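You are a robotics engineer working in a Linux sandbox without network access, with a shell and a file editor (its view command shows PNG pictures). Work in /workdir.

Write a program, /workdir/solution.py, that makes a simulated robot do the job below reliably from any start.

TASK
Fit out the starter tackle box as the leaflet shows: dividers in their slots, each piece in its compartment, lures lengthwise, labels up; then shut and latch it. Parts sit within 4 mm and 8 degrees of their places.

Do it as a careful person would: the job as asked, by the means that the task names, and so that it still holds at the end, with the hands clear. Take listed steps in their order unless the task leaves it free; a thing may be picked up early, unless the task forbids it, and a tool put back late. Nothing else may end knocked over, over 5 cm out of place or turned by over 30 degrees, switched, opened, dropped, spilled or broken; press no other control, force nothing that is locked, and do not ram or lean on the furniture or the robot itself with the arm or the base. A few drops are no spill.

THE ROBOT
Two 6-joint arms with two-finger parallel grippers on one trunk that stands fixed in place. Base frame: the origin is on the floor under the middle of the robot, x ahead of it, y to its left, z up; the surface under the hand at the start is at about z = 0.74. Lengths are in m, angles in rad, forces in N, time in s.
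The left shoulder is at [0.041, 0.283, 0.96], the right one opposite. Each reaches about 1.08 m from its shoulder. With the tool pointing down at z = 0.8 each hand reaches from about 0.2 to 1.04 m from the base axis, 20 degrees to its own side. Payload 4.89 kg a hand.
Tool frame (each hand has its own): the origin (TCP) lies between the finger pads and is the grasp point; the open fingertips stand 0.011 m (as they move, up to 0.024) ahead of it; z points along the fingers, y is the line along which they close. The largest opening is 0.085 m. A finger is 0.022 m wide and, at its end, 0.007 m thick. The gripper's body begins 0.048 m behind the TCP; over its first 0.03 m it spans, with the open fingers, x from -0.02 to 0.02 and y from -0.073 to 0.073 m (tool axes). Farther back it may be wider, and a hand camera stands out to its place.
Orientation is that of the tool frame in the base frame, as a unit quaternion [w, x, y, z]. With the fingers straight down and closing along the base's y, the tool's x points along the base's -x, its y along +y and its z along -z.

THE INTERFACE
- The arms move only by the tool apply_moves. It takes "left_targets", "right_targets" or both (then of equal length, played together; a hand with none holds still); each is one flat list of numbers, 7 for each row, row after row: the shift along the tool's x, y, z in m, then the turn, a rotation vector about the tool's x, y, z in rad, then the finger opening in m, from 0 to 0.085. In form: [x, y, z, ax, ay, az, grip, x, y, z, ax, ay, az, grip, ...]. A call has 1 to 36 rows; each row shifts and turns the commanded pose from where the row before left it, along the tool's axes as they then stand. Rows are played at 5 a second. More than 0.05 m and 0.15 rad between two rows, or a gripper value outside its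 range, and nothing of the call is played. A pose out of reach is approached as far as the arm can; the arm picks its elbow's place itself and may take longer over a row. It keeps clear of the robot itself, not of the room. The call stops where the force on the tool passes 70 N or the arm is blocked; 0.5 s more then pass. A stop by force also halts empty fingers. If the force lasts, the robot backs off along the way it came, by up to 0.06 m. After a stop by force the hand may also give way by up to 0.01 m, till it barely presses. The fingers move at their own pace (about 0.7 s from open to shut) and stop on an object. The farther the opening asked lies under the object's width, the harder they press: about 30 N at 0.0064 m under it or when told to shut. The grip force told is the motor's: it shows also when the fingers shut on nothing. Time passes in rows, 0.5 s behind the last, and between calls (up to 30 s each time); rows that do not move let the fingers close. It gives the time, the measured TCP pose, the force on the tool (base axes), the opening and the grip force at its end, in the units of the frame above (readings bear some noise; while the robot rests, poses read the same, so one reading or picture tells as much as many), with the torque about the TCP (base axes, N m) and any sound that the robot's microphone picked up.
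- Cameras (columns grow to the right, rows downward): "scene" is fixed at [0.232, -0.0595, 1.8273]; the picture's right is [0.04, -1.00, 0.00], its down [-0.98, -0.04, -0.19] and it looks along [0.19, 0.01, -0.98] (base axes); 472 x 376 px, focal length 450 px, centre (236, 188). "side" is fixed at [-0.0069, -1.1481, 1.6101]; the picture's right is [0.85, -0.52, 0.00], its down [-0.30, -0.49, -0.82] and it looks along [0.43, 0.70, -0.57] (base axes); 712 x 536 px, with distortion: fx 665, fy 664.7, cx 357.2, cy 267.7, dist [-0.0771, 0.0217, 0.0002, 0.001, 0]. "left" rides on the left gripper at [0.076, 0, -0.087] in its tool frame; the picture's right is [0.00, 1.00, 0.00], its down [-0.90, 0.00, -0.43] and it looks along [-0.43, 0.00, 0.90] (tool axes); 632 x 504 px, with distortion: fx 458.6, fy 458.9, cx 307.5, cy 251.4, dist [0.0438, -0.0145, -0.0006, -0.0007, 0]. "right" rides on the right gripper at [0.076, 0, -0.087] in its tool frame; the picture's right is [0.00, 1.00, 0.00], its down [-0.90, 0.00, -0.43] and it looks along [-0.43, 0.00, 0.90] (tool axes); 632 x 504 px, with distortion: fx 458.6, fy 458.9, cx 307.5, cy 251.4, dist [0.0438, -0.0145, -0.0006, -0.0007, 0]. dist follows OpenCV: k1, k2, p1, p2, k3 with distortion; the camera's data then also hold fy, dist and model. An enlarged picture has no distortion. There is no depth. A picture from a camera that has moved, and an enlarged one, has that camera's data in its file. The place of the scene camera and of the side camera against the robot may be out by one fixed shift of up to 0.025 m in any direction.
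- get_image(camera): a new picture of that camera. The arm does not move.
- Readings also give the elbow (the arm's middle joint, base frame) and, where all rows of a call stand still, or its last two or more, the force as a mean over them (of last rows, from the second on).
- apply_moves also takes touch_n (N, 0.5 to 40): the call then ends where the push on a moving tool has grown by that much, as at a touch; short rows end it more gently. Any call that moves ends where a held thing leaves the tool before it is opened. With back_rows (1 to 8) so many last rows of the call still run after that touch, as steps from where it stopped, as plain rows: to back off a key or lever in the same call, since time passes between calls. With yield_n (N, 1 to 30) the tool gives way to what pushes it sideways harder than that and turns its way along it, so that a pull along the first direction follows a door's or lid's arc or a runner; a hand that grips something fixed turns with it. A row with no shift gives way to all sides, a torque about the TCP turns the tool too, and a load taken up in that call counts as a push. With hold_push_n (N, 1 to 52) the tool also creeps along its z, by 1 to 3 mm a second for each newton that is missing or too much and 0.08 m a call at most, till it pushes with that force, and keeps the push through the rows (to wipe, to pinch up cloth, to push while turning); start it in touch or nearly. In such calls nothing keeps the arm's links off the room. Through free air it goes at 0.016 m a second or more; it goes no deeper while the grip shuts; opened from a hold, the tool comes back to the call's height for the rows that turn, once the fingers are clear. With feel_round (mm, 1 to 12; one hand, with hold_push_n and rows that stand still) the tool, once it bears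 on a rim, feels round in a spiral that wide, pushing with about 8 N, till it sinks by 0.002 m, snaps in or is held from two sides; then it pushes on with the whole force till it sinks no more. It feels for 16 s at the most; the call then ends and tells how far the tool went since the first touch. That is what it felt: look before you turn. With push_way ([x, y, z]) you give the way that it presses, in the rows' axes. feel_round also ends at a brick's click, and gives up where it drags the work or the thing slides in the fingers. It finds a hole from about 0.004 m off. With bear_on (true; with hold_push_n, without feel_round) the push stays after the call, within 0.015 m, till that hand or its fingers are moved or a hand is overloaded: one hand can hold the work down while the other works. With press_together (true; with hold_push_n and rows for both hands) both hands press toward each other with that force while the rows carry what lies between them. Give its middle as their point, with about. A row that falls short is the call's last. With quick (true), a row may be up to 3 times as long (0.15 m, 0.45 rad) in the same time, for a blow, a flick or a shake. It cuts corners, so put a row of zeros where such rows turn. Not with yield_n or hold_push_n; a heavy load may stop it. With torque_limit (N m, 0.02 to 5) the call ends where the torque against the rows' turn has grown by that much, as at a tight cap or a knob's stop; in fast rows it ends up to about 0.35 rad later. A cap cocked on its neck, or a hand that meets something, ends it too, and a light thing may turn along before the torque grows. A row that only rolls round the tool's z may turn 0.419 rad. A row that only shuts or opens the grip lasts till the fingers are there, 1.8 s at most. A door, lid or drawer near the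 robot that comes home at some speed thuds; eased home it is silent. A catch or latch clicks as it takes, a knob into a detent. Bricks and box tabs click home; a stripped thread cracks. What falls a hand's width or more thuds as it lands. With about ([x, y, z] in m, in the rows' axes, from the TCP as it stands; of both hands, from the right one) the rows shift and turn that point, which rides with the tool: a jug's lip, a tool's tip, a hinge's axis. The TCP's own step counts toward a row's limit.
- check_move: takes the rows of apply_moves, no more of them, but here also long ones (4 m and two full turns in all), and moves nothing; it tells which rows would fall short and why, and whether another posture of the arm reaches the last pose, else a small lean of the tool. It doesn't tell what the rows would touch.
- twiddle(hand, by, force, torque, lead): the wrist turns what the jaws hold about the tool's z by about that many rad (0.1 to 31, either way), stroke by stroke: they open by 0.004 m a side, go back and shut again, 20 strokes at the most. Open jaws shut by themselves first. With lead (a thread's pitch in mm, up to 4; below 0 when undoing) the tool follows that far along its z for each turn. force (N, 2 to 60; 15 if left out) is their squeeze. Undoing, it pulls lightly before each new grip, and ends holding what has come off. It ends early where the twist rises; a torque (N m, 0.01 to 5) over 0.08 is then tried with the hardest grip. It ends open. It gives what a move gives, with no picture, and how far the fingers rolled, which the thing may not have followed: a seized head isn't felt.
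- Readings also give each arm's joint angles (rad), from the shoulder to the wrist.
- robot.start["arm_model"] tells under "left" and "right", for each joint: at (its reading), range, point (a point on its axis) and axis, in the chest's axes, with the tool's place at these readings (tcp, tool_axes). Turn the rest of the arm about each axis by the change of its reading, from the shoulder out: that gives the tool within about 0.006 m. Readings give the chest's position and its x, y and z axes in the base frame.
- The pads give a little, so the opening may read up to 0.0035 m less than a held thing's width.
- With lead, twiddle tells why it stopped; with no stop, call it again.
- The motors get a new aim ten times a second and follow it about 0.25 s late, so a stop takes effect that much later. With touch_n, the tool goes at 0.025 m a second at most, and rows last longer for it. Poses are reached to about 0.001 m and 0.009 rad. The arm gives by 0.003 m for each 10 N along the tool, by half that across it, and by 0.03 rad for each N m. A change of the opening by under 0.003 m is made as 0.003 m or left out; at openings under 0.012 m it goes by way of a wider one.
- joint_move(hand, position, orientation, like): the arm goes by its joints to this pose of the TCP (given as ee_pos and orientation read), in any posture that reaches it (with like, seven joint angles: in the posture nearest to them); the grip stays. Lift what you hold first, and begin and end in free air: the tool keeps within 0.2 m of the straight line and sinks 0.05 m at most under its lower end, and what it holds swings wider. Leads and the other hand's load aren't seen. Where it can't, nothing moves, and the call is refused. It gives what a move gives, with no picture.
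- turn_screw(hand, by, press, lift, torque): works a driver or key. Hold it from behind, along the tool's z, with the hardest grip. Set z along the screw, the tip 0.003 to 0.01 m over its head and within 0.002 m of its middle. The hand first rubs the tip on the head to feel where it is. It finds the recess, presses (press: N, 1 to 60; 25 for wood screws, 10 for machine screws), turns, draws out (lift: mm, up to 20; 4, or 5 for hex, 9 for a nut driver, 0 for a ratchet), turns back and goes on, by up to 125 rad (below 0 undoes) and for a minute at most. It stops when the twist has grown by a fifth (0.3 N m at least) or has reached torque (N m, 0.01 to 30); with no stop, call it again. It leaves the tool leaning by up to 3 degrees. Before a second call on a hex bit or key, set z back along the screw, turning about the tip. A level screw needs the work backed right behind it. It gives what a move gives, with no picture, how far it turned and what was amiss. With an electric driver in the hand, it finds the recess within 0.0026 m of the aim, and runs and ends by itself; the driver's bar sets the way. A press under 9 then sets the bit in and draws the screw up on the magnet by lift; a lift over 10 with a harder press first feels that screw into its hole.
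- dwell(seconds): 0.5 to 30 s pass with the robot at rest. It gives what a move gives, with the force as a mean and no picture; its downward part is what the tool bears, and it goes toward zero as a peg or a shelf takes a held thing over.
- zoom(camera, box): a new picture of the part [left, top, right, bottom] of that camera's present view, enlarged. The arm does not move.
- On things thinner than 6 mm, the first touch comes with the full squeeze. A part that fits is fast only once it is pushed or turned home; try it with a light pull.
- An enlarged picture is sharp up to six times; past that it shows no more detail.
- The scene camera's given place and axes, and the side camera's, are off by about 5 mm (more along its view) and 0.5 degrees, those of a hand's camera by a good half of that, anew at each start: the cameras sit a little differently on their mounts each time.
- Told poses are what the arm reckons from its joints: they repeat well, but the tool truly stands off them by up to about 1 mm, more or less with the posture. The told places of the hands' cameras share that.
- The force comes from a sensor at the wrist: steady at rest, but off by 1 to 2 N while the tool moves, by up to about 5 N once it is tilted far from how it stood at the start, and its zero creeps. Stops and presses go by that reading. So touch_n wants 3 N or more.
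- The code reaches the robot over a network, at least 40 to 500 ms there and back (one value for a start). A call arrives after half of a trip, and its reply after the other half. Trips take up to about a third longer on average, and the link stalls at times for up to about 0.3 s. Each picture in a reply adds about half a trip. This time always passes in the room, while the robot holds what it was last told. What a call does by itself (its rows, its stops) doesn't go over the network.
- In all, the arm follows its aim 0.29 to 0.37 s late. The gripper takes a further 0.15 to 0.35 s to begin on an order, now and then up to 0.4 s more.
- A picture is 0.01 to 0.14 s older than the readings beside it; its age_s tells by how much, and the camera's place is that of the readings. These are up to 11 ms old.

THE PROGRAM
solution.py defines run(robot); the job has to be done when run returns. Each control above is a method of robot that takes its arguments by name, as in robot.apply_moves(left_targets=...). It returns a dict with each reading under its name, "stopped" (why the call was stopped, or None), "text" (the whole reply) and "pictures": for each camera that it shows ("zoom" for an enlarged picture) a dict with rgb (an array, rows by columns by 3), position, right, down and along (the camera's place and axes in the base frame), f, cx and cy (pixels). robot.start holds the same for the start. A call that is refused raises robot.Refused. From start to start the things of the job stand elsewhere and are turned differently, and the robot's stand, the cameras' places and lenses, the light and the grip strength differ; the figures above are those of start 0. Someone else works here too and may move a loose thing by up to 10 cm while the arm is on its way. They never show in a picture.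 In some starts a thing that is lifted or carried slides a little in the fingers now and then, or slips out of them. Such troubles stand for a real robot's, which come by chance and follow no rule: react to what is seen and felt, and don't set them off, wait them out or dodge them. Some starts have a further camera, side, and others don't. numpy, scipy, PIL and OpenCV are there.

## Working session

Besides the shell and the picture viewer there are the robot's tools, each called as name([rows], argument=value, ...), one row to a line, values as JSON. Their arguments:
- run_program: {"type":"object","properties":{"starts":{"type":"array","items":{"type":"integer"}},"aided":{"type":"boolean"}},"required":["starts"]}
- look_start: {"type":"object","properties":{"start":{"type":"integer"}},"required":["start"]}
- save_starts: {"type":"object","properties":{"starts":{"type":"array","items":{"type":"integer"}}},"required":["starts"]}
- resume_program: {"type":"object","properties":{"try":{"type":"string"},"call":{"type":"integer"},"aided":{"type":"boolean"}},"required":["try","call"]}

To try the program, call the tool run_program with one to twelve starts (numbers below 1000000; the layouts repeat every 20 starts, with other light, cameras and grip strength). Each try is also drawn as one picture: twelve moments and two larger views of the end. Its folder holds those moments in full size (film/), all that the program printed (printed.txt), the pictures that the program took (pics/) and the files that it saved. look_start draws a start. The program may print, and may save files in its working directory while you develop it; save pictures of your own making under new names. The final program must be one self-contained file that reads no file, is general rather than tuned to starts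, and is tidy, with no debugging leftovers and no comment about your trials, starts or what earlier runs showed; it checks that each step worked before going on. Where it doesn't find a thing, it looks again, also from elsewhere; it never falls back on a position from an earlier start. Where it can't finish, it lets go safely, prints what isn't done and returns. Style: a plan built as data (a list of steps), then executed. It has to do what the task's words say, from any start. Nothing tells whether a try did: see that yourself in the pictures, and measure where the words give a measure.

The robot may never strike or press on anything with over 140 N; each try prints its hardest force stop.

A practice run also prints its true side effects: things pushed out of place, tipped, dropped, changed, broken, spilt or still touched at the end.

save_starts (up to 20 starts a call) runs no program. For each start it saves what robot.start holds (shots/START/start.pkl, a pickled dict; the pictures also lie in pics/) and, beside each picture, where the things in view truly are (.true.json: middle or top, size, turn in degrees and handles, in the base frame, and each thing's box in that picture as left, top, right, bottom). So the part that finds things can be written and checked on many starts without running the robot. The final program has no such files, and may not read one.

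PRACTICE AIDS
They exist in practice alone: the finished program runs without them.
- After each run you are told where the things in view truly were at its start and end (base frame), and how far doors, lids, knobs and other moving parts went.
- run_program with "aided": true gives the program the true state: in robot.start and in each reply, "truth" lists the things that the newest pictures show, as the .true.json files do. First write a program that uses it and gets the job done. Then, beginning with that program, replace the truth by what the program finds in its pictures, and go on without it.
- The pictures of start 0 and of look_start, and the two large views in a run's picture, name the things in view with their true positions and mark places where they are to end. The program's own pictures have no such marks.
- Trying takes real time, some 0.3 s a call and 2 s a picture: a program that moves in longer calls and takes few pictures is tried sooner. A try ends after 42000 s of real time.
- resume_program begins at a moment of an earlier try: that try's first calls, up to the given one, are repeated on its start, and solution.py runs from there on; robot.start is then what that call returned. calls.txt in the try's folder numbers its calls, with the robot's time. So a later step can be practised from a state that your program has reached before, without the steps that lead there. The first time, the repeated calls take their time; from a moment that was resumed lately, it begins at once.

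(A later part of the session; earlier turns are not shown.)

```bash
cd /workdir && cat src/00_head.py src/30_motion.py
```

```text
"""Fit out the starter tackle box as its leaflet shows, then shut and latch it.

The job is the list PLAN at the end of the file. Everything is found with the
hand cameras, which are calibrated on the box before the work begins.

A tool pose is six numbers: x, y, z, lean about the base's x and y, and yaw.
Box axes: u to the right, v from the latch to the hinge, z up from the table.
"""
from collections import Counter, namedtuple
from itertools import cycle, product

import cv2
import numpy as np
from scipy import ndimage
from scipy.optimize import least_squares
from scipy.spatial.transform import Rotation

HANDS = ("left", "right")
TABLE = 0.74
TABLE_DEPTH = 0.69
ALL_ROUND = np.arange(12) * np.pi / 6
UP = np.array([0.0, 0.0, 1.0])

# The box.
BOX_HALF = np.array([0.1125, 0.093])
RIM, FLOOR, WALL = 0.040, 0.004, 0.003
CHANNELS = {"front": -0.061, "middle": 0.0, "back": 0.061}
SLOTS = {1: -0.05475, 2: -0.01825, 3: 0.01825, 4: 0.05475}
HINGE = np.array([0.094, 0.042])
TAB_LENGTH, TAB_U = 0.199, 0.070
LID_OPEN = np.radians(136)
LATCH_HINGE = np.array([-0.096, 0.014])

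# The leaflet on its stand, and the coloured marks on it (colour, depth behind
# the foot edge, offset to the left of its middle, height).
LEAFLET_WIDTH, LEAFLET_HEIGHT, LEAFLET_LEAN = 0.42, 0.305, np.radians(30)
LEAFLET_MARKS = (("blue", 0.113, 0.157, 0.201), ("pink", 0.077, 0.158, 0.137),
                 ("purple", 0.040, 0.139, 0.075), ("red", 0.077, 0.080, 0.138),
                 ("green", 0.077, -0.015, 0.137), ("yellow", 0.040, -0.041, 0.075))

# The rack of dividers, and a wooden bar that is only in the way.
RACK_HALF, RACK_PITCH, RACK_TOP, RACK_FLOOR = np.array([0.102, 0.035]), 0.034, 0.016, 0.005
BAR_HALF = np.array([0.060, 0.0175])

# The parts. The fingertips hold one `depth` under its top. A lure's width includes its hooks,
# so its body's `axis` is off the middle, and `hold` is how far toward its head the fingers
# take it so that they miss the ribs of unused slots. A tin's label bears a `ring`, and its
# `rims` are the radius and height of each edge and the colour above it. `relief` is how
# much it counts that the part is lighter than what lies round it. A shape with a `remedy`
# stands in for a part that has fallen over, and tells what is done once that is picked.
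Part = namedtuple("Part", "kind colours length width height depth hold axis ring relief rims remedy",
                  defaults=[0.0, 0.0, 0.0, 0.0, (), None])
HAND_OVER, SET_ASIDE = "hand over", "set aside"


def tin(colour, width, ring, *rims):
    return Part("tin", (colour,), width, width, rims[-1][1], 0.006, ring=ring,
                rims=tuple(rim if len(rim) == 3 else (*rim, colour) for rim in rims))


PIECES = {
    "leader spool": tin("blue", 0.044, 0.0154, (0.022, 0), (0.022, 0.0025, "white"), (0.022, 0.0155), (0.022, 0.018)),
    "bead jar": tin("pink", 0.042, 0.0144, (0.020, 0), (0.021, 0.020), (0.021, 0.029)),
    "hook tin": tin("yellow", 0.042, 0.0162, (0.020, 0, "cream"), (0.021, 0.013), (0.021, 0.020)),
    "green crankbait": Part("lure", ("green",), 0.073, 0.0275, 0.016, 0.013, hold=0.0055, axis=0.003),
    "purple crankbait": Part("lure", ("purple",), 0.073, 0.0275, 0.016, 0.013, hold=-0.0055, axis=0.003),
    "split shot tin": tin("dark", 0.042, 0.0162, (0.020, 0, "cream"), (0.021, 0.013), (0.021, 0.020)),
    "popper": Part("lure", ("white",), 0.092, 0.0256, 0.019, 0.016, axis=0.003),
    "bobber": Part("ball", ("red", "white"), 0.0322, 0.030, 0.031, 0.021),
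    "sinker": Part("ball", ("dark",), 0.0273, 0.025, 0.026, 0.0185),
}
DIVIDER = Part("divider", ("orange",), 0.057, 0.002, 0.035, 0.015)
# A divider whose face is turned up may glare.
GLARING = DIVIDER._replace(colours=("orange", "salmon"))
LID = Part("lid", ("white",), *2 * BOX_HALF, 0.004, 0.0)
DIVIDERS = [f"divider {number}" for number in range(1, 7)]
PARTS = {**PIECES, **dict.fromkeys(DIVIDERS, DIVIDER)}

# A lure's body, by the lure's length: places along it and half widths there, in mm.
LURE_BODIES = {0.073: ((-37.5, -34, -23.5, -10, 3.5, 19, 27, 30), (1.8, 3.3, 5.6, 8.6, 11.1, 10.1, 6.1, 3.1)),
               0.092: ((-46, -41, -19, 10, 29, 46, 48), (1.8, 3.4, 6.8, 10.2, 9.8, 8.5, 7.5))}

# Ranges of hue (degrees), saturation and lightness, with the table's colour as the standard.
COLOURS = {
    "wood": ((45, 80), (0.22, 0.52), (-0.9, 0.6)),
    "table": ((40, 80), (0.10, 0.70), (-1.7, 9)),
    "rim": ((80, 140), (0.08, 0.70), (-9, 9)),
    "rack": ((30, 67), (0.47, 9), (-9, -0.15)),
    "orange": ((32, 68), (0.75, 9), (-9, 9)),
    "salmon": ((25, 52), (0.60, 0.9), (-0.45, 9)),
    "overexposed orange": ((25, 75), (0.50, 9), (-0.45, 9)),
    "olive": ((82, 135), (0.15, 0.70), (-9, -0.45)),
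    "yellow": ((74, 91), (0.70, 9), (-9, 9)),
    "green": ((91, 145), (0.70, 9), (-1.2, 9)),
    "blue": ((205, 265), (0.18, 9), (-9, 9)),
    "purple": ((280, 322), (0.22, 9), (-9, 9)),
    "pink": ((323, 348), (0.25, 9), (-9, 9)),
    "red": ((352, 385), (0.60, 9), (-9, 9)),
    "dark": ((-999, 999), (-1, 0.19), (-9, -0.20)),
    "white": ((-999, 999), (-1, 0.19), (-0.15, 9)),
    "cream": ((-999, 999), (-1, 0.45), (-0.7, 9)),
}
# Typical tints: log red over green, and log green over blue.
TINTS = {"orange": (0.6, 1.0), "yellow": (0.2, 1.4), "green": (-0.3, 1.1), "blue": (-0.3, -0.6),
         "purple": (0.4, -0.5), "pink": (0.8, -0.4), "red": (1.4, 0.3), "dark": (0.03, 0.0),
         "white": (0.0, 0.0), "cream": (0.1, 0.15), "salmon": (0.6, 0.55)}
NEUTRAL = np.array([-0.15, -0.30])


class Trouble(Exception):
    """A step did not work out as planned."""


# ---------------------------------------------------------------- geometry

def wrap(angle):
    return (angle + np.pi) % (2 * np.pi) - np.pi


def unit(angle):
    return np.stack([np.cos(angle), np.sin(angle)], -1)


def turn(vector):
    return Rotation.from_rotvec(np.array(vector, float)).as_matrix()


def spin(yaw):
    return turn([0, 0, yaw])


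class Frame:
    """A place and a heading on the table, or on something `level` above it. Things that
    have fallen over have `axes` of their own."""

    def __init__(self, x, y, yaw, level=0.0, axes=None):
        self.xy, self.yaw, self.level = np.array([x, y], float), float(yaw), level
        self.origin = np.array([x, y, TABLE + level])
        self.axes = spin(yaw) if axes is None else axes

    def world(self, points):
        return self.origin + np.asarray(points, float) @ self.axes.T

    def local(self, points):
        return (np.asarray(points, float) - self.origin) @ self.axes

    def shifted(self, du, dv, dyaw=0.0, up=0.0):
        return Frame(*self.world([du, dv, 0])[:2], self.yaw + dyaw, self.level + up)

    def carried(self, start, end):
        """This frame, moved as the frame `start` is moved to `end`."""
        return frame_of(end.world(start.local(self.origin)), end.axes @ start.axes.T @ self.axes)

    def covers(self, points, half):
        return (abs(self.local(points)[..., :2]) < half).all(-1)

    @property
    def upright(self):
        return bool(self.axes[2, 2] > 0.98)


def frame_of(origin, axes):
    return Frame(*origin[:2], np.arctan2(axes[1, 0], axes[0, 0]), origin[2] - TABLE, axes)


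def centre_of(part, frame):
    return frame.world([0, 0, part.height / 2])


def frame_about(part, centre, axes):
    return frame_of(centre - axes[:, 2] * part.height / 2, axes)


def pose(point, yaw, lean=(0.0, 0.0)):
    """Tool pose; the wrist leans toward the level vector `lean`, by its length in rad."""
    return np.array([*point, -lean[1], lean[0], yaw], float)


def tool_axes(poses):
    poses = np.asarray(poses, float)
    zero = np.zeros(poses.shape[:-1])
    lean = turn(np.stack([poses[..., 3], poses[..., 4], zero], -1))
    return lean @ turn(np.stack([zero, zero, poses[..., 5]], -1)) * [-1, 1, -1]


def pose_of(point, axes):
    up = -axes[:, 2]
    tilt = np.arctan2(np.hypot(up[0], up[1]), up[2])
    lean = tilt * unit(np.arctan2(up[1], up[0]))
    level = turn([lean[1], -lean[0], 0]) @ axes
    return pose(point, np.arctan2(-level[1, 0], -level[0, 0]), lean)


def moved(tool, shift):
    return tool + np.r_[shift, 0, 0, 0]


def backed(tool, distance):
    """The pose drawn back along its fingers."""
    return moved(tool, -distance * tool_axes(tool)[:, 2])


def finger_tip(opening):
    """How far the fingertips stand ahead of the TCP."""
    return 0.0237 - 0.0127 * (opening / 0.085) ** 2.8


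def between(waypoints, step=0.048, swing=0.145):
    """Poses along straight lines through the waypoints, the first one left out."""
    poses = []
    for a, b in zip(waypoints, waypoints[1:]):
        size = max(np.linalg.norm((b - a)[:3]) / step, np.linalg.norm((b - a)[3:]) / swing)
        count = int(np.ceil(size - 1e-6))
        poses += [a + (b - a) * k / count for k in range(1, count + 1)]
    return np.array(poses or [waypoints[-1]])


# ---------------------------------------------------------------- motion

NO_LOAD = np.zeros((0, 4))


class Arms:
    """Moves the hands through tool poses and keeps track of where they were told to be."""

    def __init__(self, robot):
        self.robot, self.reading = robot, robot.start
        self.aim = {hand: self.measured(hand) for hand in HANDS}
        self.grip = {hand: min(0.085, self.gap(hand)) for hand in HANDS}
        self.load = dict.fromkeys(HANDS, NO_LOAD)

    def measured(self, hand):
        w, x, y, z = self.reading[hand + "_orientation"]
        axes = Rotation.from_quat([x, y, z, w]).as_matrix()
        return unwound(hand, pose_of(self.reading[hand + "_ee_pos"], axes))

    def gap(self, hand):
        return max(0.0, self.reading[hand + "_finger_gap"])

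    def holds(self, hand):
        return self.gap(hand) > 0.0012 and self.reading[hand + "_finger_force"] > 6

    def force(self, hand):
        return np.array(self.reading[hand + "_wrist_force"])

    def shape(self, hand, poses, opening=None):
        """Room to the arm's limits, and the balls of the links and of the hand with its load.
        Opened wider, the hand has none."""
        room, _, links = arm_shape(hand, poses)
        opening = max(self.gap(hand), self.grip[hand]) if opening is None else opening
        load = self.load[hand] if opening < self.gap(hand) + 0.001 else NO_LOAD
        return room, links, placed(np.r_[hand_shape(opening), load], poses)

    def clearance(self, hand, poses, blocks, opening=None, partner=None):
        """Least distance, for each pose, to the blocks and to the other arm (at `partner`,
        if given); negative where the pose is out of reach."""
        poses = np.atleast_2d(poses)
        other = other_hand(hand)
        room, links, tool = self.shape(hand, poses, opening)
        balls = np.concatenate([links, tool], 1)
        partner = self.aim[other] if partner is None else partner
        others = np.concatenate(self.shape(other, partner[None])[1:], 1)[0]
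        gaps = [gap_to_block(balls, block) for block in blocks]
        gaps.append(gap_between(balls[:, balls[0, :, 3] > 0.006], others[others[:, 3] > 0.006]))
        gaps.append(gap_between(tool[:, :7], links[:, :14]) - 0.01)
        gaps.append(tool[..., 0].min(1) - 0.19)
        return np.where(room > 0, np.min(gaps, axis=0), room - 0.1)

    def play(self, paths, grips=None, rest=0, **options):
        """Plays the hands' poses, a row each, then `rest` still rows. A grip is one opening
        or one for each pose. Tells why it stopped, if it did."""
        count = max(len(path) for path in paths.values()) + rest
        rows = {}
        for hand, path in paths.items():
            track = np.array([self.aim[hand], *path, *[path[-1]] * (count - len(path))])
            axes = tool_axes(track)
            shifts = np.einsum("nji,nj->ni", axes[:-1], np.diff(track[:, :3], axis=0))
            turns = Rotation.from_matrix(axes[:-1].transpose(0, 2, 1) @ axes[1:]).as_rotvec()
            openings = np.atleast_1d((grips or {}).get(hand, self.grip[hand]))
            self.grip[hand] = float(openings[-1])
            rows[hand] = np.c_[shifts, turns, np.pad(openings, (0, count - len(openings)), "edge")]
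        for first in range(0, count, 36):
            targets = {hand + "_targets": rows[hand][first:first + 36].ravel().tolist()
                       for hand in rows}
            self.reading = self.robot.apply_moves(**targets, **options)
            if self.reading["stopped"]:
                break
        for hand, path in paths.items():
            self.settle(hand, path[-1])
        return self.reading["stopped"]

    def settle(self, hand, goal):
        """After a stop, or short of the goal, the aim is where the tool has got to."""
        here = self.measured(hand)
        here[5] = goal[5] + wrap(here[5] - goal[5]) if abs(wrap(here[5] - goal[5])) < 1 else here[5]
        pressing = np.linalg.norm(self.force(hand)) > 4 and not self.reading["stopped"]
        self.aim[hand] = np.array(goal)
        if self.reading["stopped"] or np.linalg.norm((here - goal)[:3]) > (0.015 if pressing else 0.003):
            self.aim[hand][:3] = here[:3]
        if np.linalg.norm((here - goal)[3:]) > (0.1 if pressing else 0.02):
            self.aim[hand][3:] = here[3:]

    def line(self, hand, *goals, step=0.048, swing=0.145, grip=None, rest=0, **options):
        """Straight through the goals. Tells why it stopped, if it did."""
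        path = between([self.aim[hand], *goals], step, swing)
        return self.play({hand: path}, None if grip is None else {hand: grip}, rest, **options)

    def set_grip(self, hand, opening):
        self.line(hand, self.aim[hand], grip=float(np.clip(opening, 0, 0.085)))

    def rise(self, hand, height, **options):
        return self.line(hand, moved(self.aim[hand], [0, 0, height]), **options)

    def feel_in(self, hand):
        """Presses down and feels round until what the hand holds sinks in."""
        still = [0, 0, 0, 0, 0, 0, self.grip[hand]]
        self.reading = self.robot.apply_moves(**{hand + "_targets": still * 2}, hold_push_n=8, feel_round=3,
                                              push_way=(-tool_axes(self.aim[hand])[2]).tolist())
        self.aim[hand][:3] = self.measured(hand)[:3]

    def route(self, hand, goal, blocks, opening=None, partner=None, start=None):
        """The shortest of some simple ways to the goal that keeps clear of everything."""
        start, goal = self.aim[hand] if start is None else start, unwound(hand, goal)
        ends = self.clearance(hand, np.array([start, goal]), blocks, opening, partner)
        if ends[1] < 0:
            return None

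        def at(tool, z):
            return np.r_[tool[:2], max(z, tool[2]), tool[3:]]

        def upright(tool):
            return np.r_[tool[:3], 0, 0, tool[5]]

        def drawn_in(tool):
            return moved(tool, 0.1 * (BASE * mirror(hand) - tool[:3]))

        ways = [[start, goal]]
        for z in (0.88, 0.93, 0.98, 1.04, 1.10, 1.16):
            a, b = at(start, z), at(goal, z)
            ways += [[start, a, b, goal], [start, a, goal], [start, b, goal],
                     [start, at(drawn_in(start), z), b, goal], [start, a, at(drawn_in(goal), z), goal]]
            for x, y in product((0.42, 0.58), (-0.1, -0.3)):
                hub = np.r_[x, y * mirror(hand)[1], z, 0, 0]
                ways += [[start, a, np.r_[hub, (a[5] + b[5]) / 2], b, goal],
                         [start, a, np.r_[hub, a[5]], np.r_[hub, b[5]], b, goal]]
            a, b = backed(start, 0.06), backed(goal, 0.06)
            ways.append([start, a, at(upright(a), z), at(upright(b), z), b, goal])
        ways.sort(key=lambda way: len(between(way)))
        for wanted in (0.03, 0.012, 0.005):
            for way in ways:
                track = between(way, 0.02, 0.1)
                near = np.linalg.norm((track[:, None] - [start, goal]) * [1, 1, 1, 0.1, 0.1, 0.1],
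                                      axis=2)
                need = np.minimum(wanted, (ends - 0.002 + 0.15 * near).min(1))
                if (self.clearance(hand, track, blocks, opening, partner) >= need).all():
                    return way
        return None

    def travel(self, hand, way, grip, rest, near):
        if way is None:
            raise Trouble(f"no clear way for the {hand} hand")
        stopped = self.line(hand, *way[1:], grip=grip, rest=rest)
        if stopped or np.linalg.norm((self.aim[hand] - way[-1])[:3]) > near:
            raise Trouble(f"the {hand} hand did not get there: {stopped}")


def other_hand(hand):
    return HANDS[hand == "left"]
```

```bash
cd /workdir && cat src/35_poses.py src/40_bench.py
```

```text
# ---------------------------------------------------------------- where the hands go

Fork = namedtuple("Fork", "hand side flip low high")
Grasp = namedtuple("Grasp", "name hand turn lean way fork lid", defaults=[0, None, LID_OPEN])
Load = namedtuple("Load", "shape frame tool")

HOVER = 0.07
MEETINGS = np.array([[0.52, 0.0, 1.06], [0.50, 0.0, 1.18]])
LEANS = (0, 0.15, -0.15, 0.35, -0.35)
PARK = {hand: pose(np.array([0.40, -0.47, 1.10]) * mirror(hand), 0) for hand in HANDS}
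# Views of the table: x, y for the left hand, y for the right hand, and lean.
SURVEY = ((0.44, 0.36, -0.40, 0.33), (0.60, 0.36, -0.40, 0.15),
          (0.62, 0.24, -0.30, -0.2), (0.60, 0.12, -0.17, 0.15), (0.44, 0.12, -0.17, 0.33))
SURVEY_HEIGHT = 1.20
# How far the wrist may lean toward the latch and toward the hinge while it guides the lid.
FORK_LEANS = ((-0.78, 0.3), (-0.78, 0.0), (-0.65, 0.0), (-0.65, -0.15), (-0.5, -0.15),
              (-0.4, -0.3), (-0.2, 0.0), (0.0, 0.0))


def tip_height(part, lean=0.0):
    """How far over a part's foot the fingertips hold it."""
    height = part.height - part.depth
    return max(height, 0.002 + 0.011 * abs(lean)) if part.kind == "lure" else height


def open_width(part):
    return part.width + {"divider": 0.016, "lure": 0.022, "plate": 0.009}.get(part.kind, 0.016)


def shut_width(part):
    return 0.004 if part.width > 0.012 else 0.0


def release_width(part):
    """Tins drop straightest from fingers that open wide; beside a lure there is no room."""
    return part.width + {"tin": 0.025, "ball": 0.007, "lure": 0.0022}.get(part.kind, 0.012)


def ways_to_hold(part, frame):
    """The shapes by which a part can be picked, each with its frame, the best first. A part
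    that has fallen over is picked like an upright one of another shape."""
    def stand_in(kind, axes, remedy, depth=part.depth):
        length, width, height = abs(axes.T @ frame.axes) @ [part.length, part.width, part.height]
        shape = part._replace(kind=kind, length=length, width=width, height=height, depth=depth, remedy=remedy)
        return shape, frame_about(shape, centre_of(part, frame), axes)

    def pinch(along, width):
        shape = part._replace(kind="pinch", width=width, hold=0.0, remedy=SET_ASIDE)
        return shape, frame_about(shape, frame.world([along, part.axis, part.height / 2]), spin(frame.yaw))

    x, y, z = frame.axes.T
    if part.kind == "lure":
        pinches = [pinch(part.length / 2 - 0.014, 0.021), pinch(0.0, 0.034), pinch(-0.02, 0.034)]
        return [(part, frame)] * frame.upright + pinches
    if part.kind == "divider" and y[2] > 0.5:
        return [stand_in("plate", np.c_[z, x, y], HAND_OVER, 0.005),
                stand_in("plate", np.c_[x, -z, y], SET_ASIDE, 0.005)]
    if part.kind == "divider" and frame.upright:
        return [(part, frame), stand_in("divider", frame.axes, SET_ASIDE, 0.005)]
    if part.kind != "tin" or frame.upright:
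        return [(part, frame)]
    if abs(z[2]) < 0.7:
        return [stand_in("wheel", np.c_[y, z, x], HAND_OVER, depth) for depth in (0.012, 0.0055)]
    return [stand_in("tin", frame.axes, SET_ASIDE) if z[2] > 0 else stand_in("tin", np.c_[-x, y, -z], HAND_OVER)]


def grasp_turns(part):
    return ALL_ROUND if part.kind in ("tin", "ball") else (0, np.pi)


def grasp_pose(part, frame, turn_by, lean):
    """The tool pose that holds a part, turned against it by `turn_by` and leaning along its x."""
    axes = frame.axes @ tool_axes(pose([0, 0, 0], turn_by, lean * unit(turn_by)))
    return backed(pose_of(frame.world([part.hold, 0, tip_height(part, lean)]), axes), finger_tip(part.width))


def place_turns(part, turn_by, lean):
    """The turns against its place with which a part can be put there. Beside a lure the
    fingers must not lean toward the ribs."""
    if part.kind == "lure":
        toward_head = lean * np.cos(turn_by)
        return [turn_by] if (toward_head * part.hold >= 0 if part.hold else abs(lean) < 0.17) else []
    return {"tin": ALL_ROUND, "ball": (-np.pi / 2, np.pi / 2), "divider": (0, np.pi)}[part.kind]


def drop_height(part, lean):
    """How far over the box's floor the fingers have to let a part go."""
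    return RIM + 0.0015 + 0.011 * abs(lean) - FLOOR - tip_height(part) if part.kind == "tin" else 0.0


def load_shape(part, frame, tool):
    """Balls in the tool frame that cover a held part."""
    half = np.array([part.length, part.width, part.height]) / 2
    radius = {"tin": 0.012, "divider": 0.0065}.get(part.kind, half[2])
    reach = np.maximum(half - 0.7 * radius, 0) * [1, 1, part.kind == "divider"]
    points = half * UP + list(product(*(np.unique(np.linspace(-1, 1, count) * size)
                                        for count, size in zip((7, 3, 4), reach))))
    return np.c_[(frame.world(points) - tool[:3]) @ tool_axes(tool), np.full(len(points), radius)]


def carried(tool, start, end):
    """The tool pose that takes what the tool holds from one frame to another."""
    return pose_of(end.world(start.local(tool[:3])), end.axes @ start.axes.T @ tool_axes(tool))


def stacked(tool, *rises):
    return np.array([moved(tool, [0, 0, rise]) for rise in rises])


def meeting_frames(part, taker, point):
    """Poses in mid-air in which a part's top is turned toward the hand that takes it over."""
    side = -mirror(taker)[1] * np.pi / 2
    for tilt, way, yaw in product((0.6, 0.8, 1.0, 1.5), (0, 0.4, -0.4, 0.7, -0.7), ALL_ROUND):
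        axes = tool_axes(pose([0, 0, 0], yaw, tilt * unit(side + way))) * [-1, 1, -1]
        yield frame_about(part, point, axes)


def fingertip_pose(point, yaw, lean):
    """The pose in which the lowest edge of the shut fingers is at a point's height."""
    return backed(pose(point + [0, 0, 0.011 * abs(lean)], yaw, lean * unit(yaw)), finger_tip(0))


def summit(part, frame):
    """The middle of what is highest on a part."""
    points = frame.world(surface(part))
    top = points[:, 2].max()
    return np.r_[points[points[:, 2] > top - 0.002, :2].mean(0), top]


def footprint(name):
    return np.array([PARTS[name].length, PARTS[name].width]) / 2


def part_block(name, frame):
    half = footprint(name)
    return upright_block(name, frame, [*-half, 0], [*half, PARTS[name].height])


def fork_track(box, fork, angles):
    """Poses and openings that keep a tab of the lid loosely between the fingers. The
    opening changes in jerks, so it stays the same while the lid comes home."""
    poses, openings = [], []
    for angle in angles:
        lean = np.clip(angle - np.pi / 2, fork.low, fork.high)
        slant, widest = (min(abs(value - np.pi / 2 - lean), 1.0) for value in (angle, angle * (angle > 0.35)))
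        openings.append(max(0.016, 0.014 * np.tan(widest) + 0.003 / np.cos(widest) + 0.004))
        tab = lid_point(angle, fork.side * TAB_U, TAB_LENGTH - 0.005 / np.cos(slant) - 0.004 * np.sin(slant))
        tool = pose(box.world(tab), box.yaw + fork.flip * np.pi, lean * unit(box.yaw + np.pi / 2))
        poses.append(backed(tool, finger_tip(openings[-1]) - 0.007))
    poses = np.array(poses)
    poses[:, 5] = unwound(fork.hand, poses[0])[5]
    return poses, np.array(openings)


def flap_track(box, hand, u, quarter):
    """Poses in which the shut fingers roll the latch's flap from open to upright."""
    angles = np.radians(np.arange(10, 91, 5))
    cos, sin = np.cos(angles), np.sin(angles)
    outmost = np.maximum(0.032 * cos + 0.0015 * sin, 0.029 * cos + 0.0075 * sin)
    heights = np.minimum(LATCH_HINGE[1] + 0.032 * sin - 0.0135, 0.034) + finger_tip(0)
    poses = np.array([pose(box.world([u, LATCH_HINGE[0] - out - 0.0125, z]), box.yaw + quarter * np.pi / 2)
                      for out, z in zip(outmost, heights)])
    poses[:, 5] = unwound(hand, poses[0])[5]
    return poses


def backing_pose(box, hand, flip):
    """The open fingers stand behind the box's back wall."""
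    point = box.world([0, BOX_HALF[1] + 0.012, 0.022 + finger_tip(0.07)])
    return unwound(hand, pose(point, box.yaw + np.pi / 2 + flip * np.pi))


# ---------------------------------------------------------------- looking

class Bench:
    """What is known of the table, and the ways of looking at it. Parts that are `fallen`
    may lie any way up."""

    def __init__(self, robot):
        self.robot, self.arms = robot, Arms(robot)
        self.fix = {hand: np.zeros(6) for hand in HANDS}
        self.wood = dict.fromkeys(HANDS)
        self.table = self.leaflet = self.box = self.rack = self.bar = None
        self.lid, self.fork = LID_OPEN, None
        self.parts, self.seen, self.last_seen, self.overview = dict(PARTS), {}, {}, {}
        self.fallen, self.searches = set(), Counter()

    def blocks(self, *left_out, lid=None):
        """Everything that the arms have to keep clear of."""
        blocks = room_blocks(self.table[0].xy[0] - self.table[1][0]) + leaflet_blocks(self.leaflet)
        blocks += box_blocks(self.box, self.lid if lid is None else lid)
        blocks += [upright_block("rack", frame, [*-half, 0], [*half, RACK_TOP])
                   for frame, half in ((self.rack, RACK_HALF), (self.bar, BAR_HALF)) if frame]
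        blocks += [part_block(name, frame) for name, frame in self.seen.items()
                   if name in self.fallen or not self.in_box(frame)]
        return [block for block in blocks if block.name not in left_out]

    def solids(self, *left_out, lid=None):
        """The same, with the box open: its walls and what is in it."""
        inside = [part_block(name, frame) for name, frame in self.seen.items() if name not in left_out]
        return self.blocks("box", *left_out, *self.seen, lid=lid) + wall_blocks(self.box) + inside

    def in_box(self, frame):
        return bool(self.box.covers(frame.origin, BOX_HALF))

    def in_rack(self, frame):
        return bool(self.rack and self.rack.covers(frame.origin, RACK_HALF))

    def ground(self, frame):
        """How high over the table a thing lies at that place."""
        return RACK_TOP if self.in_rack(frame) else FLOOR if self.in_box(frame) else 0.0

    def place(self, name):
        u, v, yaw = PLACES[name]
        return self.box.shifted(u, v, yaw, FLOOR)

    def lose(self, name, frame, fallen=False):
        self.seen.pop(name, None)
        self.last_seen[name] = frame
        if fallen:
            self.fallen.add(name)

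    # ------------------------------------------------------------ getting about

    def go(self, hand, goal, grip=None, rest=2, near=0.02):
        """Takes a clear way to the goal; if there is none from here, it parks and sets the fingers first."""
        def way_to(tool):
            return self.arms.route(hand, tool, self.blocks(), max(self.arms.gap(hand), grip or 0))

        way = way_to(goal)
        if way is None:
            self.arms.travel(hand, way_to(PARK[hand]), grip, 4, near)
            way = way_to(goal)
        self.arms.travel(hand, way, grip, rest, near)

    def park(self, hand):
        busy = self.fork and self.fork.hand == hand
        if not busy and np.linalg.norm((self.arms.aim[hand] - PARK[hand])[:3]) > 0.02:
            self.go(hand, PARK[hand], rest=0)

    def first_clear(self, hand, poses, opening=None):
        """The first of the poses that the hand can get to, if any."""
        blocks = self.blocks()
        return next((tool for tool in poses if self.arms.clearance(hand, tool, blocks, opening)[0] > 0.003
                     and self.arms.route(hand, tool, blocks, opening)), None)

    def free_hands(self, point):
        """The hands that don't hold the lid, the nearer one first."""
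        hands = [hand for hand in HANDS if not (self.fork and self.fork.hand == hand)]
        return sorted(hands, key=lambda hand: np.linalg.norm(self.arms.aim[hand][:3] - point))

    # ------------------------------------------------------------ taking pictures

    def picture(self, hand):
        arms = self.arms
        return Picture(self.robot.get_image(camera=hand)["pictures"][hand], arms.measured(hand),
                       arms.gap(hand), self.fix[hand], arms.load[hand], self.wood[hand])

    def in_sight(self, point, tool):
        """Whether the camera sees the point past the leaflet and the open lid."""
        camera = tool[:3] + tool_axes(tool) @ CAMERA_AT
        line = np.c_[point + np.linspace(0.2, 1, 20)[:, None] * (camera - point), np.full(20, 0.015)]
        return all(gap_to_block(line, block) > 0 for block in self.blocks()
                   if block.name == "leaflet" or (block.name == "lid" and self.lid))

    def view(self, point, distance, pitch=0.3, turn_by=0.0, hand=None, yaw=None):
        """A picture of a point from the clear side that is nearest to `turn_by` off `yaw`,
        or else off the hand's own yaw."""
        for hand in [hand] if hand else self.free_hands(point):
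            self.park(other_hand(hand))
            grip = None if self.arms.holds(hand) else 0.085
            swings = [way * (turn_by + more) for more in (0, 0.5, 1, 1.6, 2.4, 3.1) for way in (1, -1)]
            heading = self.arms.aim[hand][5] if yaw is None else yaw
            views = (looking_at(point, distance + farther, heading + swing, max(pitch, slant))
                     for farther, slant in ((0, 0), (0.03, 0.45), (0.08, 0.7), (0.1, 0.95)) for swing in swings)
            tool = self.first_clear(hand, (tool for tool in views if self.in_sight(point, tool)), opening=grip)
            if tool is not None:
                self.go(hand, tool, grip=grip, near=0.1)
                return self.picture(hand)
        raise Trouble("there is no place to look from")

    def views_of(self, point, distance, pitch, yaws):
        return [self.view(point, distance, pitch, yaw=yaw) for yaw in yaws]

    def views_of_table(self):
        """Each hand's pictures of its half of the table."""
        arms, pictures = self.arms, {hand: [] for hand in HANDS}
        for hand in HANDS if self.box else ():
            self.park(hand)
        for x, *sides, lean in SURVEY:
            paths = {}
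            for hand, y in zip(HANDS, sides):
                goal = unwound(hand, pose([x, y, SURVEY_HEIGHT], 0, (lean, 0)))
                risen = moved(arms.aim[hand], [0, 0, SURVEY_HEIGHT - arms.aim[hand][2]])
                paths[hand] = between([arms.aim[hand], risen, goal])
            arms.play(paths, dict.fromkeys(HANDS, 0.085), rest=1)
            for hand in HANDS:
                pictures[hand].append(self.picture(hand))
        return pictures

    def views_under_lid(self):
        return self.views_of(self.box.world([0, 0.17, 0]), 0.32, 0.8, self.box.yaw - ALL_ROUND[:7:3])

    def mask(self, pictures, *names):
        """Masks out the leaflet, the lid and the things named."""
        for picture, block in product(pictures, self.solids()):
            if block.name in ("leaflet", "lid", *names):
                picture.cover(block, 0.003 if block.name in DIVIDERS else 0.006)
        return pictures

    def hidden(self, picture, points):
        """Which points the rack or the box's walls hide from a picture."""
        def channel(spots):
            return np.round(self.box.local(spots)[..., 1] / CHANNELS["back"] + 2) * self.box.covers(spots, BOX_HALF)

        height = points[..., 2] - TABLE
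        behind_rack = self.rack.covers(picture.slide(points, TABLE + RACK_TOP), RACK_HALF - 0.001)
        behind_wall = channel(points) != channel(picture.slide(points, TABLE + RIM))
        return (behind_rack & (height < RACK_TOP - 0.002)) | (behind_wall & (height < RIM))

    def chart(self, pictures):
        """A plan of the table top, to look for things that have no known place."""
        for picture in self.mask(pictures, "latch", *DIVIDERS):
            picture.cover(upright_block("hinge", self.box, [-0.115, *HINGE], [0.115, *HINGE + 0.01]), 0.004)
        chart = Chart(pictures, self.table[0].xy, self.table[1] + 0.03)
        chart.wanted = self.table[0].covers(chart.points, self.table[1] - 0.01)
        for name, frame in self.seen.items():
            if name in PIECES:
                chart.rule_out(frame, footprint(name) + 0.008)
        return chart

    # ------------------------------------------------------------ the first look round

    def survey(self):
        """Finds the table, the leaflet and the box, and learns how each camera sees the table's wood."""
        self.overview = self.views_of_table()
        chart = Chart(sum(self.overview.values(), []), step=0.004)
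        (leaflet, leaflet_score), (box, box_score) = find_leaflet(chart), find_box(chart)
        if leaflet_score < 0.2 or box_score < 0.5:
            raise Trouble("the box or its leaflet is not in sight")
        self.table, self.leaflet, self.box = find_table(chart), leaflet, box
        top = self.table[0].world(grid(*self.table[1] - 0.03, 0.01, 0))
        for hand, pictures in self.overview.items():
            samples = [picture.sample(top) for picture in self.mask(pictures)]
            self.wood[hand] = table_colour(np.concatenate([logs[free] for logs, free in samples]))
            for picture in pictures:
                picture.balance(self.wood[hand])

    def take_stock(self):
        """Notes where the parts are."""
        pictures = sum(self.overview.values(), [])
        self.note(self.chart(pictures))
        if self.rack is None or len(self.seen) < len(PARTS):
            self.note(self.chart(pictures + self.views_under_lid()))
        if self.rack is None:
            self.overview = self.views_of_table()
            raise Trouble("the rack is not in sight")

    def note(self, chart):
        """Notes the things that the chart shows and that have no known place yet."""
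        if self.rack is None:
            rack, score = find_wooden(chart, RACK_HALF)
            if score > 0.2:
                self.rack = rack
                self.seen.update({name: rack.shifted((k - 2.5) * RACK_PITCH, 0, np.pi / 2, RACK_FLOOR)
                                  for k, name in enumerate(DIVIDERS)})
        for name, part in PIECES.items():
            frame, score = (None, 0) if name in self.seen else find_part(chart, part)
            if score > 0.3:
                showing = [picture for picture in chart.pictures if picture.sample(frame.origin[None])[1][0]]
                if part.kind == "lure" and showing:
                    frame, _ = fit_upright(showing, part, frame, 0.012)
                self.seen[name] = frame
                chart.rule_out(frame, footprint(name) + 0.008)
        if self.rack and self.bar is None:
            chart.rule_out(self.rack, RACK_HALF + 0.04)
            bar, score = find_wooden(chart, BAR_HALF)
            self.bar = bar if score > 0.3 else None

    def calibrate(self, hand):
        self.park(other_hand(hand))
        views = [pose(self.box.world([*-0.02 * unit(yaw), 0.15]), self.box.yaw + yaw)
                 for yaw in np.arange(4) * np.pi / 2]
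        views = sorted((unwound(hand, view) for view in views), key=lambda view: view[5])
        views.insert(2, moved(views[1], spin(views[1][5]) @ [0, 0.05, 0.10]))
        pictures = []
        for view in views:
            view = self.first_clear(hand, [view, moved(view, [0, 0, 0.04])])
            if view is not None:
                self.go(hand, view, grip=0.085)
                pictures.append(self.picture(hand))
        fix, box, agreeing = calibrate(pictures, self.box)
        if agreeing < 0.7:
            self.seek_box(hand)
            raise Trouble(f"the {hand} camera's views of the box do not agree")
        self.fix[hand], self.box = fix, box
        for picture in self.overview[hand]:
            picture.correct(fix)

    # ------------------------------------------------------------ keeping track of box and rack

    def take_along(self, is_inside, start, end):
        """Moves the parts in the box, or in the rack, from one frame to another."""
        for name, frame in self.seen.items():
            if is_inside(frame):
                self.seen[name] = frame.carried(start, end)

    def move_box(self, box):
        self.take_along(self.in_box, self.box, box)
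        self.box = box

    def move_rack(self, rack):
        self.take_along(self.in_rack, self.rack, rack)
        self.rack = rack

    def seek_rack(self):
        """Finds the rack anew in case it has been moved."""
        chart = Chart([self.view(self.rack.origin, 0.46, 0.1)], self.rack.xy, (0.25, 0.25))
        rack, score = find_wooden(chart, RACK_HALF)
        if score > 0.3 and np.linalg.norm(rack.xy - self.rack.xy) > 0.012:
            self.move_rack(rack.shifted(0, 0, np.pi * (np.cos(rack.yaw - self.rack.yaw) < 0)))

    def follow_box(self, picture, reach=0.005):
        """Updates the box's pose from a picture, if that shows it near where it was."""
        box = fit_box(picture, self.box, reach) if self.lid else fit_shut_box(picture, self.box, reach)
        if box:
            self.move_box(box)
        return box is not None

    def seek_box(self, hand):
        """Finds the box roughly after it has been moved."""
        chart = Chart([self.view(self.box.origin, 0.46, 0.1, hand=hand)], self.box.xy, (0.3, 0.3))
        box, score = find_box(chart, self.box.yaw + np.arange(-1, 1, 0.03))
        if score > 0.5:
            self.move_box(box)

    def check_box(self, hand, reach=0.005):
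        """Updates the box's pose, from where the hand is if it can; gives the picture that shows it."""
        picture = self.picture(hand)
        return picture if self.follow_box(picture, reach) else self.look_at_box(hand)

    def look_at_box(self, hand=None):
        """Finds the box anew from above; gives the picture that shows it."""
        for attempt in range(4):
            from_latch = None if self.lid else self.box.yaw + np.pi / 2
            picture = self.view(self.box.world([0, -0.01, 0]), 0.28, 0.3, 0.6 * (attempt % 2), hand, from_latch)
            if self.follow_box(picture, 0.012) and self.follow_box(picture, 0.003):
                return picture
            if attempt == 1:
                self.seek_box(hand)
        raise Trouble("the box does not look as it should")

    # ------------------------------------------------------------ keeping track of the parts

    def locate(self, name, pictures, frame, reach):
        """Notes a part's pose if the pictures show it upright near `frame`."""
        part = self.parts[name]
        found = recognise(pictures, shaded(part) if name in PIECES and self.in_box(frame) else part, frame, reach)
        if found and name in DIVIDERS and name not in self.last_seen:
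            self.move_rack(self.rack.carried(frame, found))
        if found:
            self.seen[name] = found
        return found is not None

    def examine_upright(self, name, frame):
        part, pictures = self.parts[name], []
        for turn_by in (0.0, 1.6, 1.6):
            pictures.append(self.view(centre_of(part, frame), 0.25, 0.1, turn_by))
            if self.in_box(frame) and not self.follow_box(pictures[-1]):
                self.look_at_box()
            enough = part.kind == "tin" or len(pictures) > 1
            if enough and self.locate(name, pictures[-2:], frame, 0.014):
                return True
        return False

    def examine_all_round(self, name, frame):
        if self.in_box(frame):
            self.look_at_box()
        pictures = self.views_of(frame.origin, 0.24, 0.3 if self.in_box(frame) else 0.6, frame.yaw + ALL_ROUND[1::3])
        for picture in pictures:
            picture.hides = self.hidden
        if name in PIECES:
            solids = self.solids("leaflet", "lid", "latch")
            self.parts[name], found = fit_fallen(self.mask(pictures), self.parts[name], frame, solids, self.ground)
        else:
            lump = carve(self.mask(pictures, "latch", *DIVIDERS), GLARING, frame)
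            found = len(lump) > 100 and fit_divider(pictures, lump, self.ground(Frame(*lump.mean(0)[:2], 0)))
        if found:
            self.seen[name] = found
        return bool(found)

    def examine(self, name, frame):
        """Looks closely at a place from several sides, and notes the part if it is there."""
        frame = Frame(*frame.xy, frame.yaw, self.ground(frame))
        if name in DIVIDERS or name in self.fallen:
            return self.examine_all_round(name, frame)
        return self.examine_upright(name, frame)

    def pick_out(self, name, pictures):
        """Examines the likeliest places for a part in the pictures until it is found."""
        chart, looks = self.chart(pictures), [PARTS[name]]
        if name in self.fallen and PARTS[name].kind == "tin":
            looks += [PARTS[name]._replace(colours=(colour,)) for colour in ("white", "dark")]
        for _ in range(3):
            frame, score = max((find_part(chart, look) for look in looks), key=lambda match: match[1])
            if score < 0.25:
                break
            if self.examine(name, frame):
                return True
            chart.rule_out(frame, footprint(name) + 0.008)
        return False

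    def search(self, name):
        """Finds a part that is not where it was: near that place first, then everywhere."""
        self.searches[name] += 1
        last = self.last_seen.get(name)
        halves = [self.box.shifted(u, 0) for u in (-0.055, 0.055)] * (name in self.fallen and name in PIECES)
        if last:
            near = [last] + [half for half in halves if np.linalg.norm(half.xy - last.xy) < 0.2]
            if any(self.examine(name, frame) for frame in near):
                return
            if self.pick_out(name, self.views_of(last.origin, 0.38, 0.15, ALL_ROUND[:4:3])):
                return
        if not (self.pick_out(name, sum(self.views_of_table().values(), []))
                or self.pick_out(name, self.views_under_lid())):
            self.fallen.add(name)
            raise Trouble(f"the {name} is nowhere to be seen")
```

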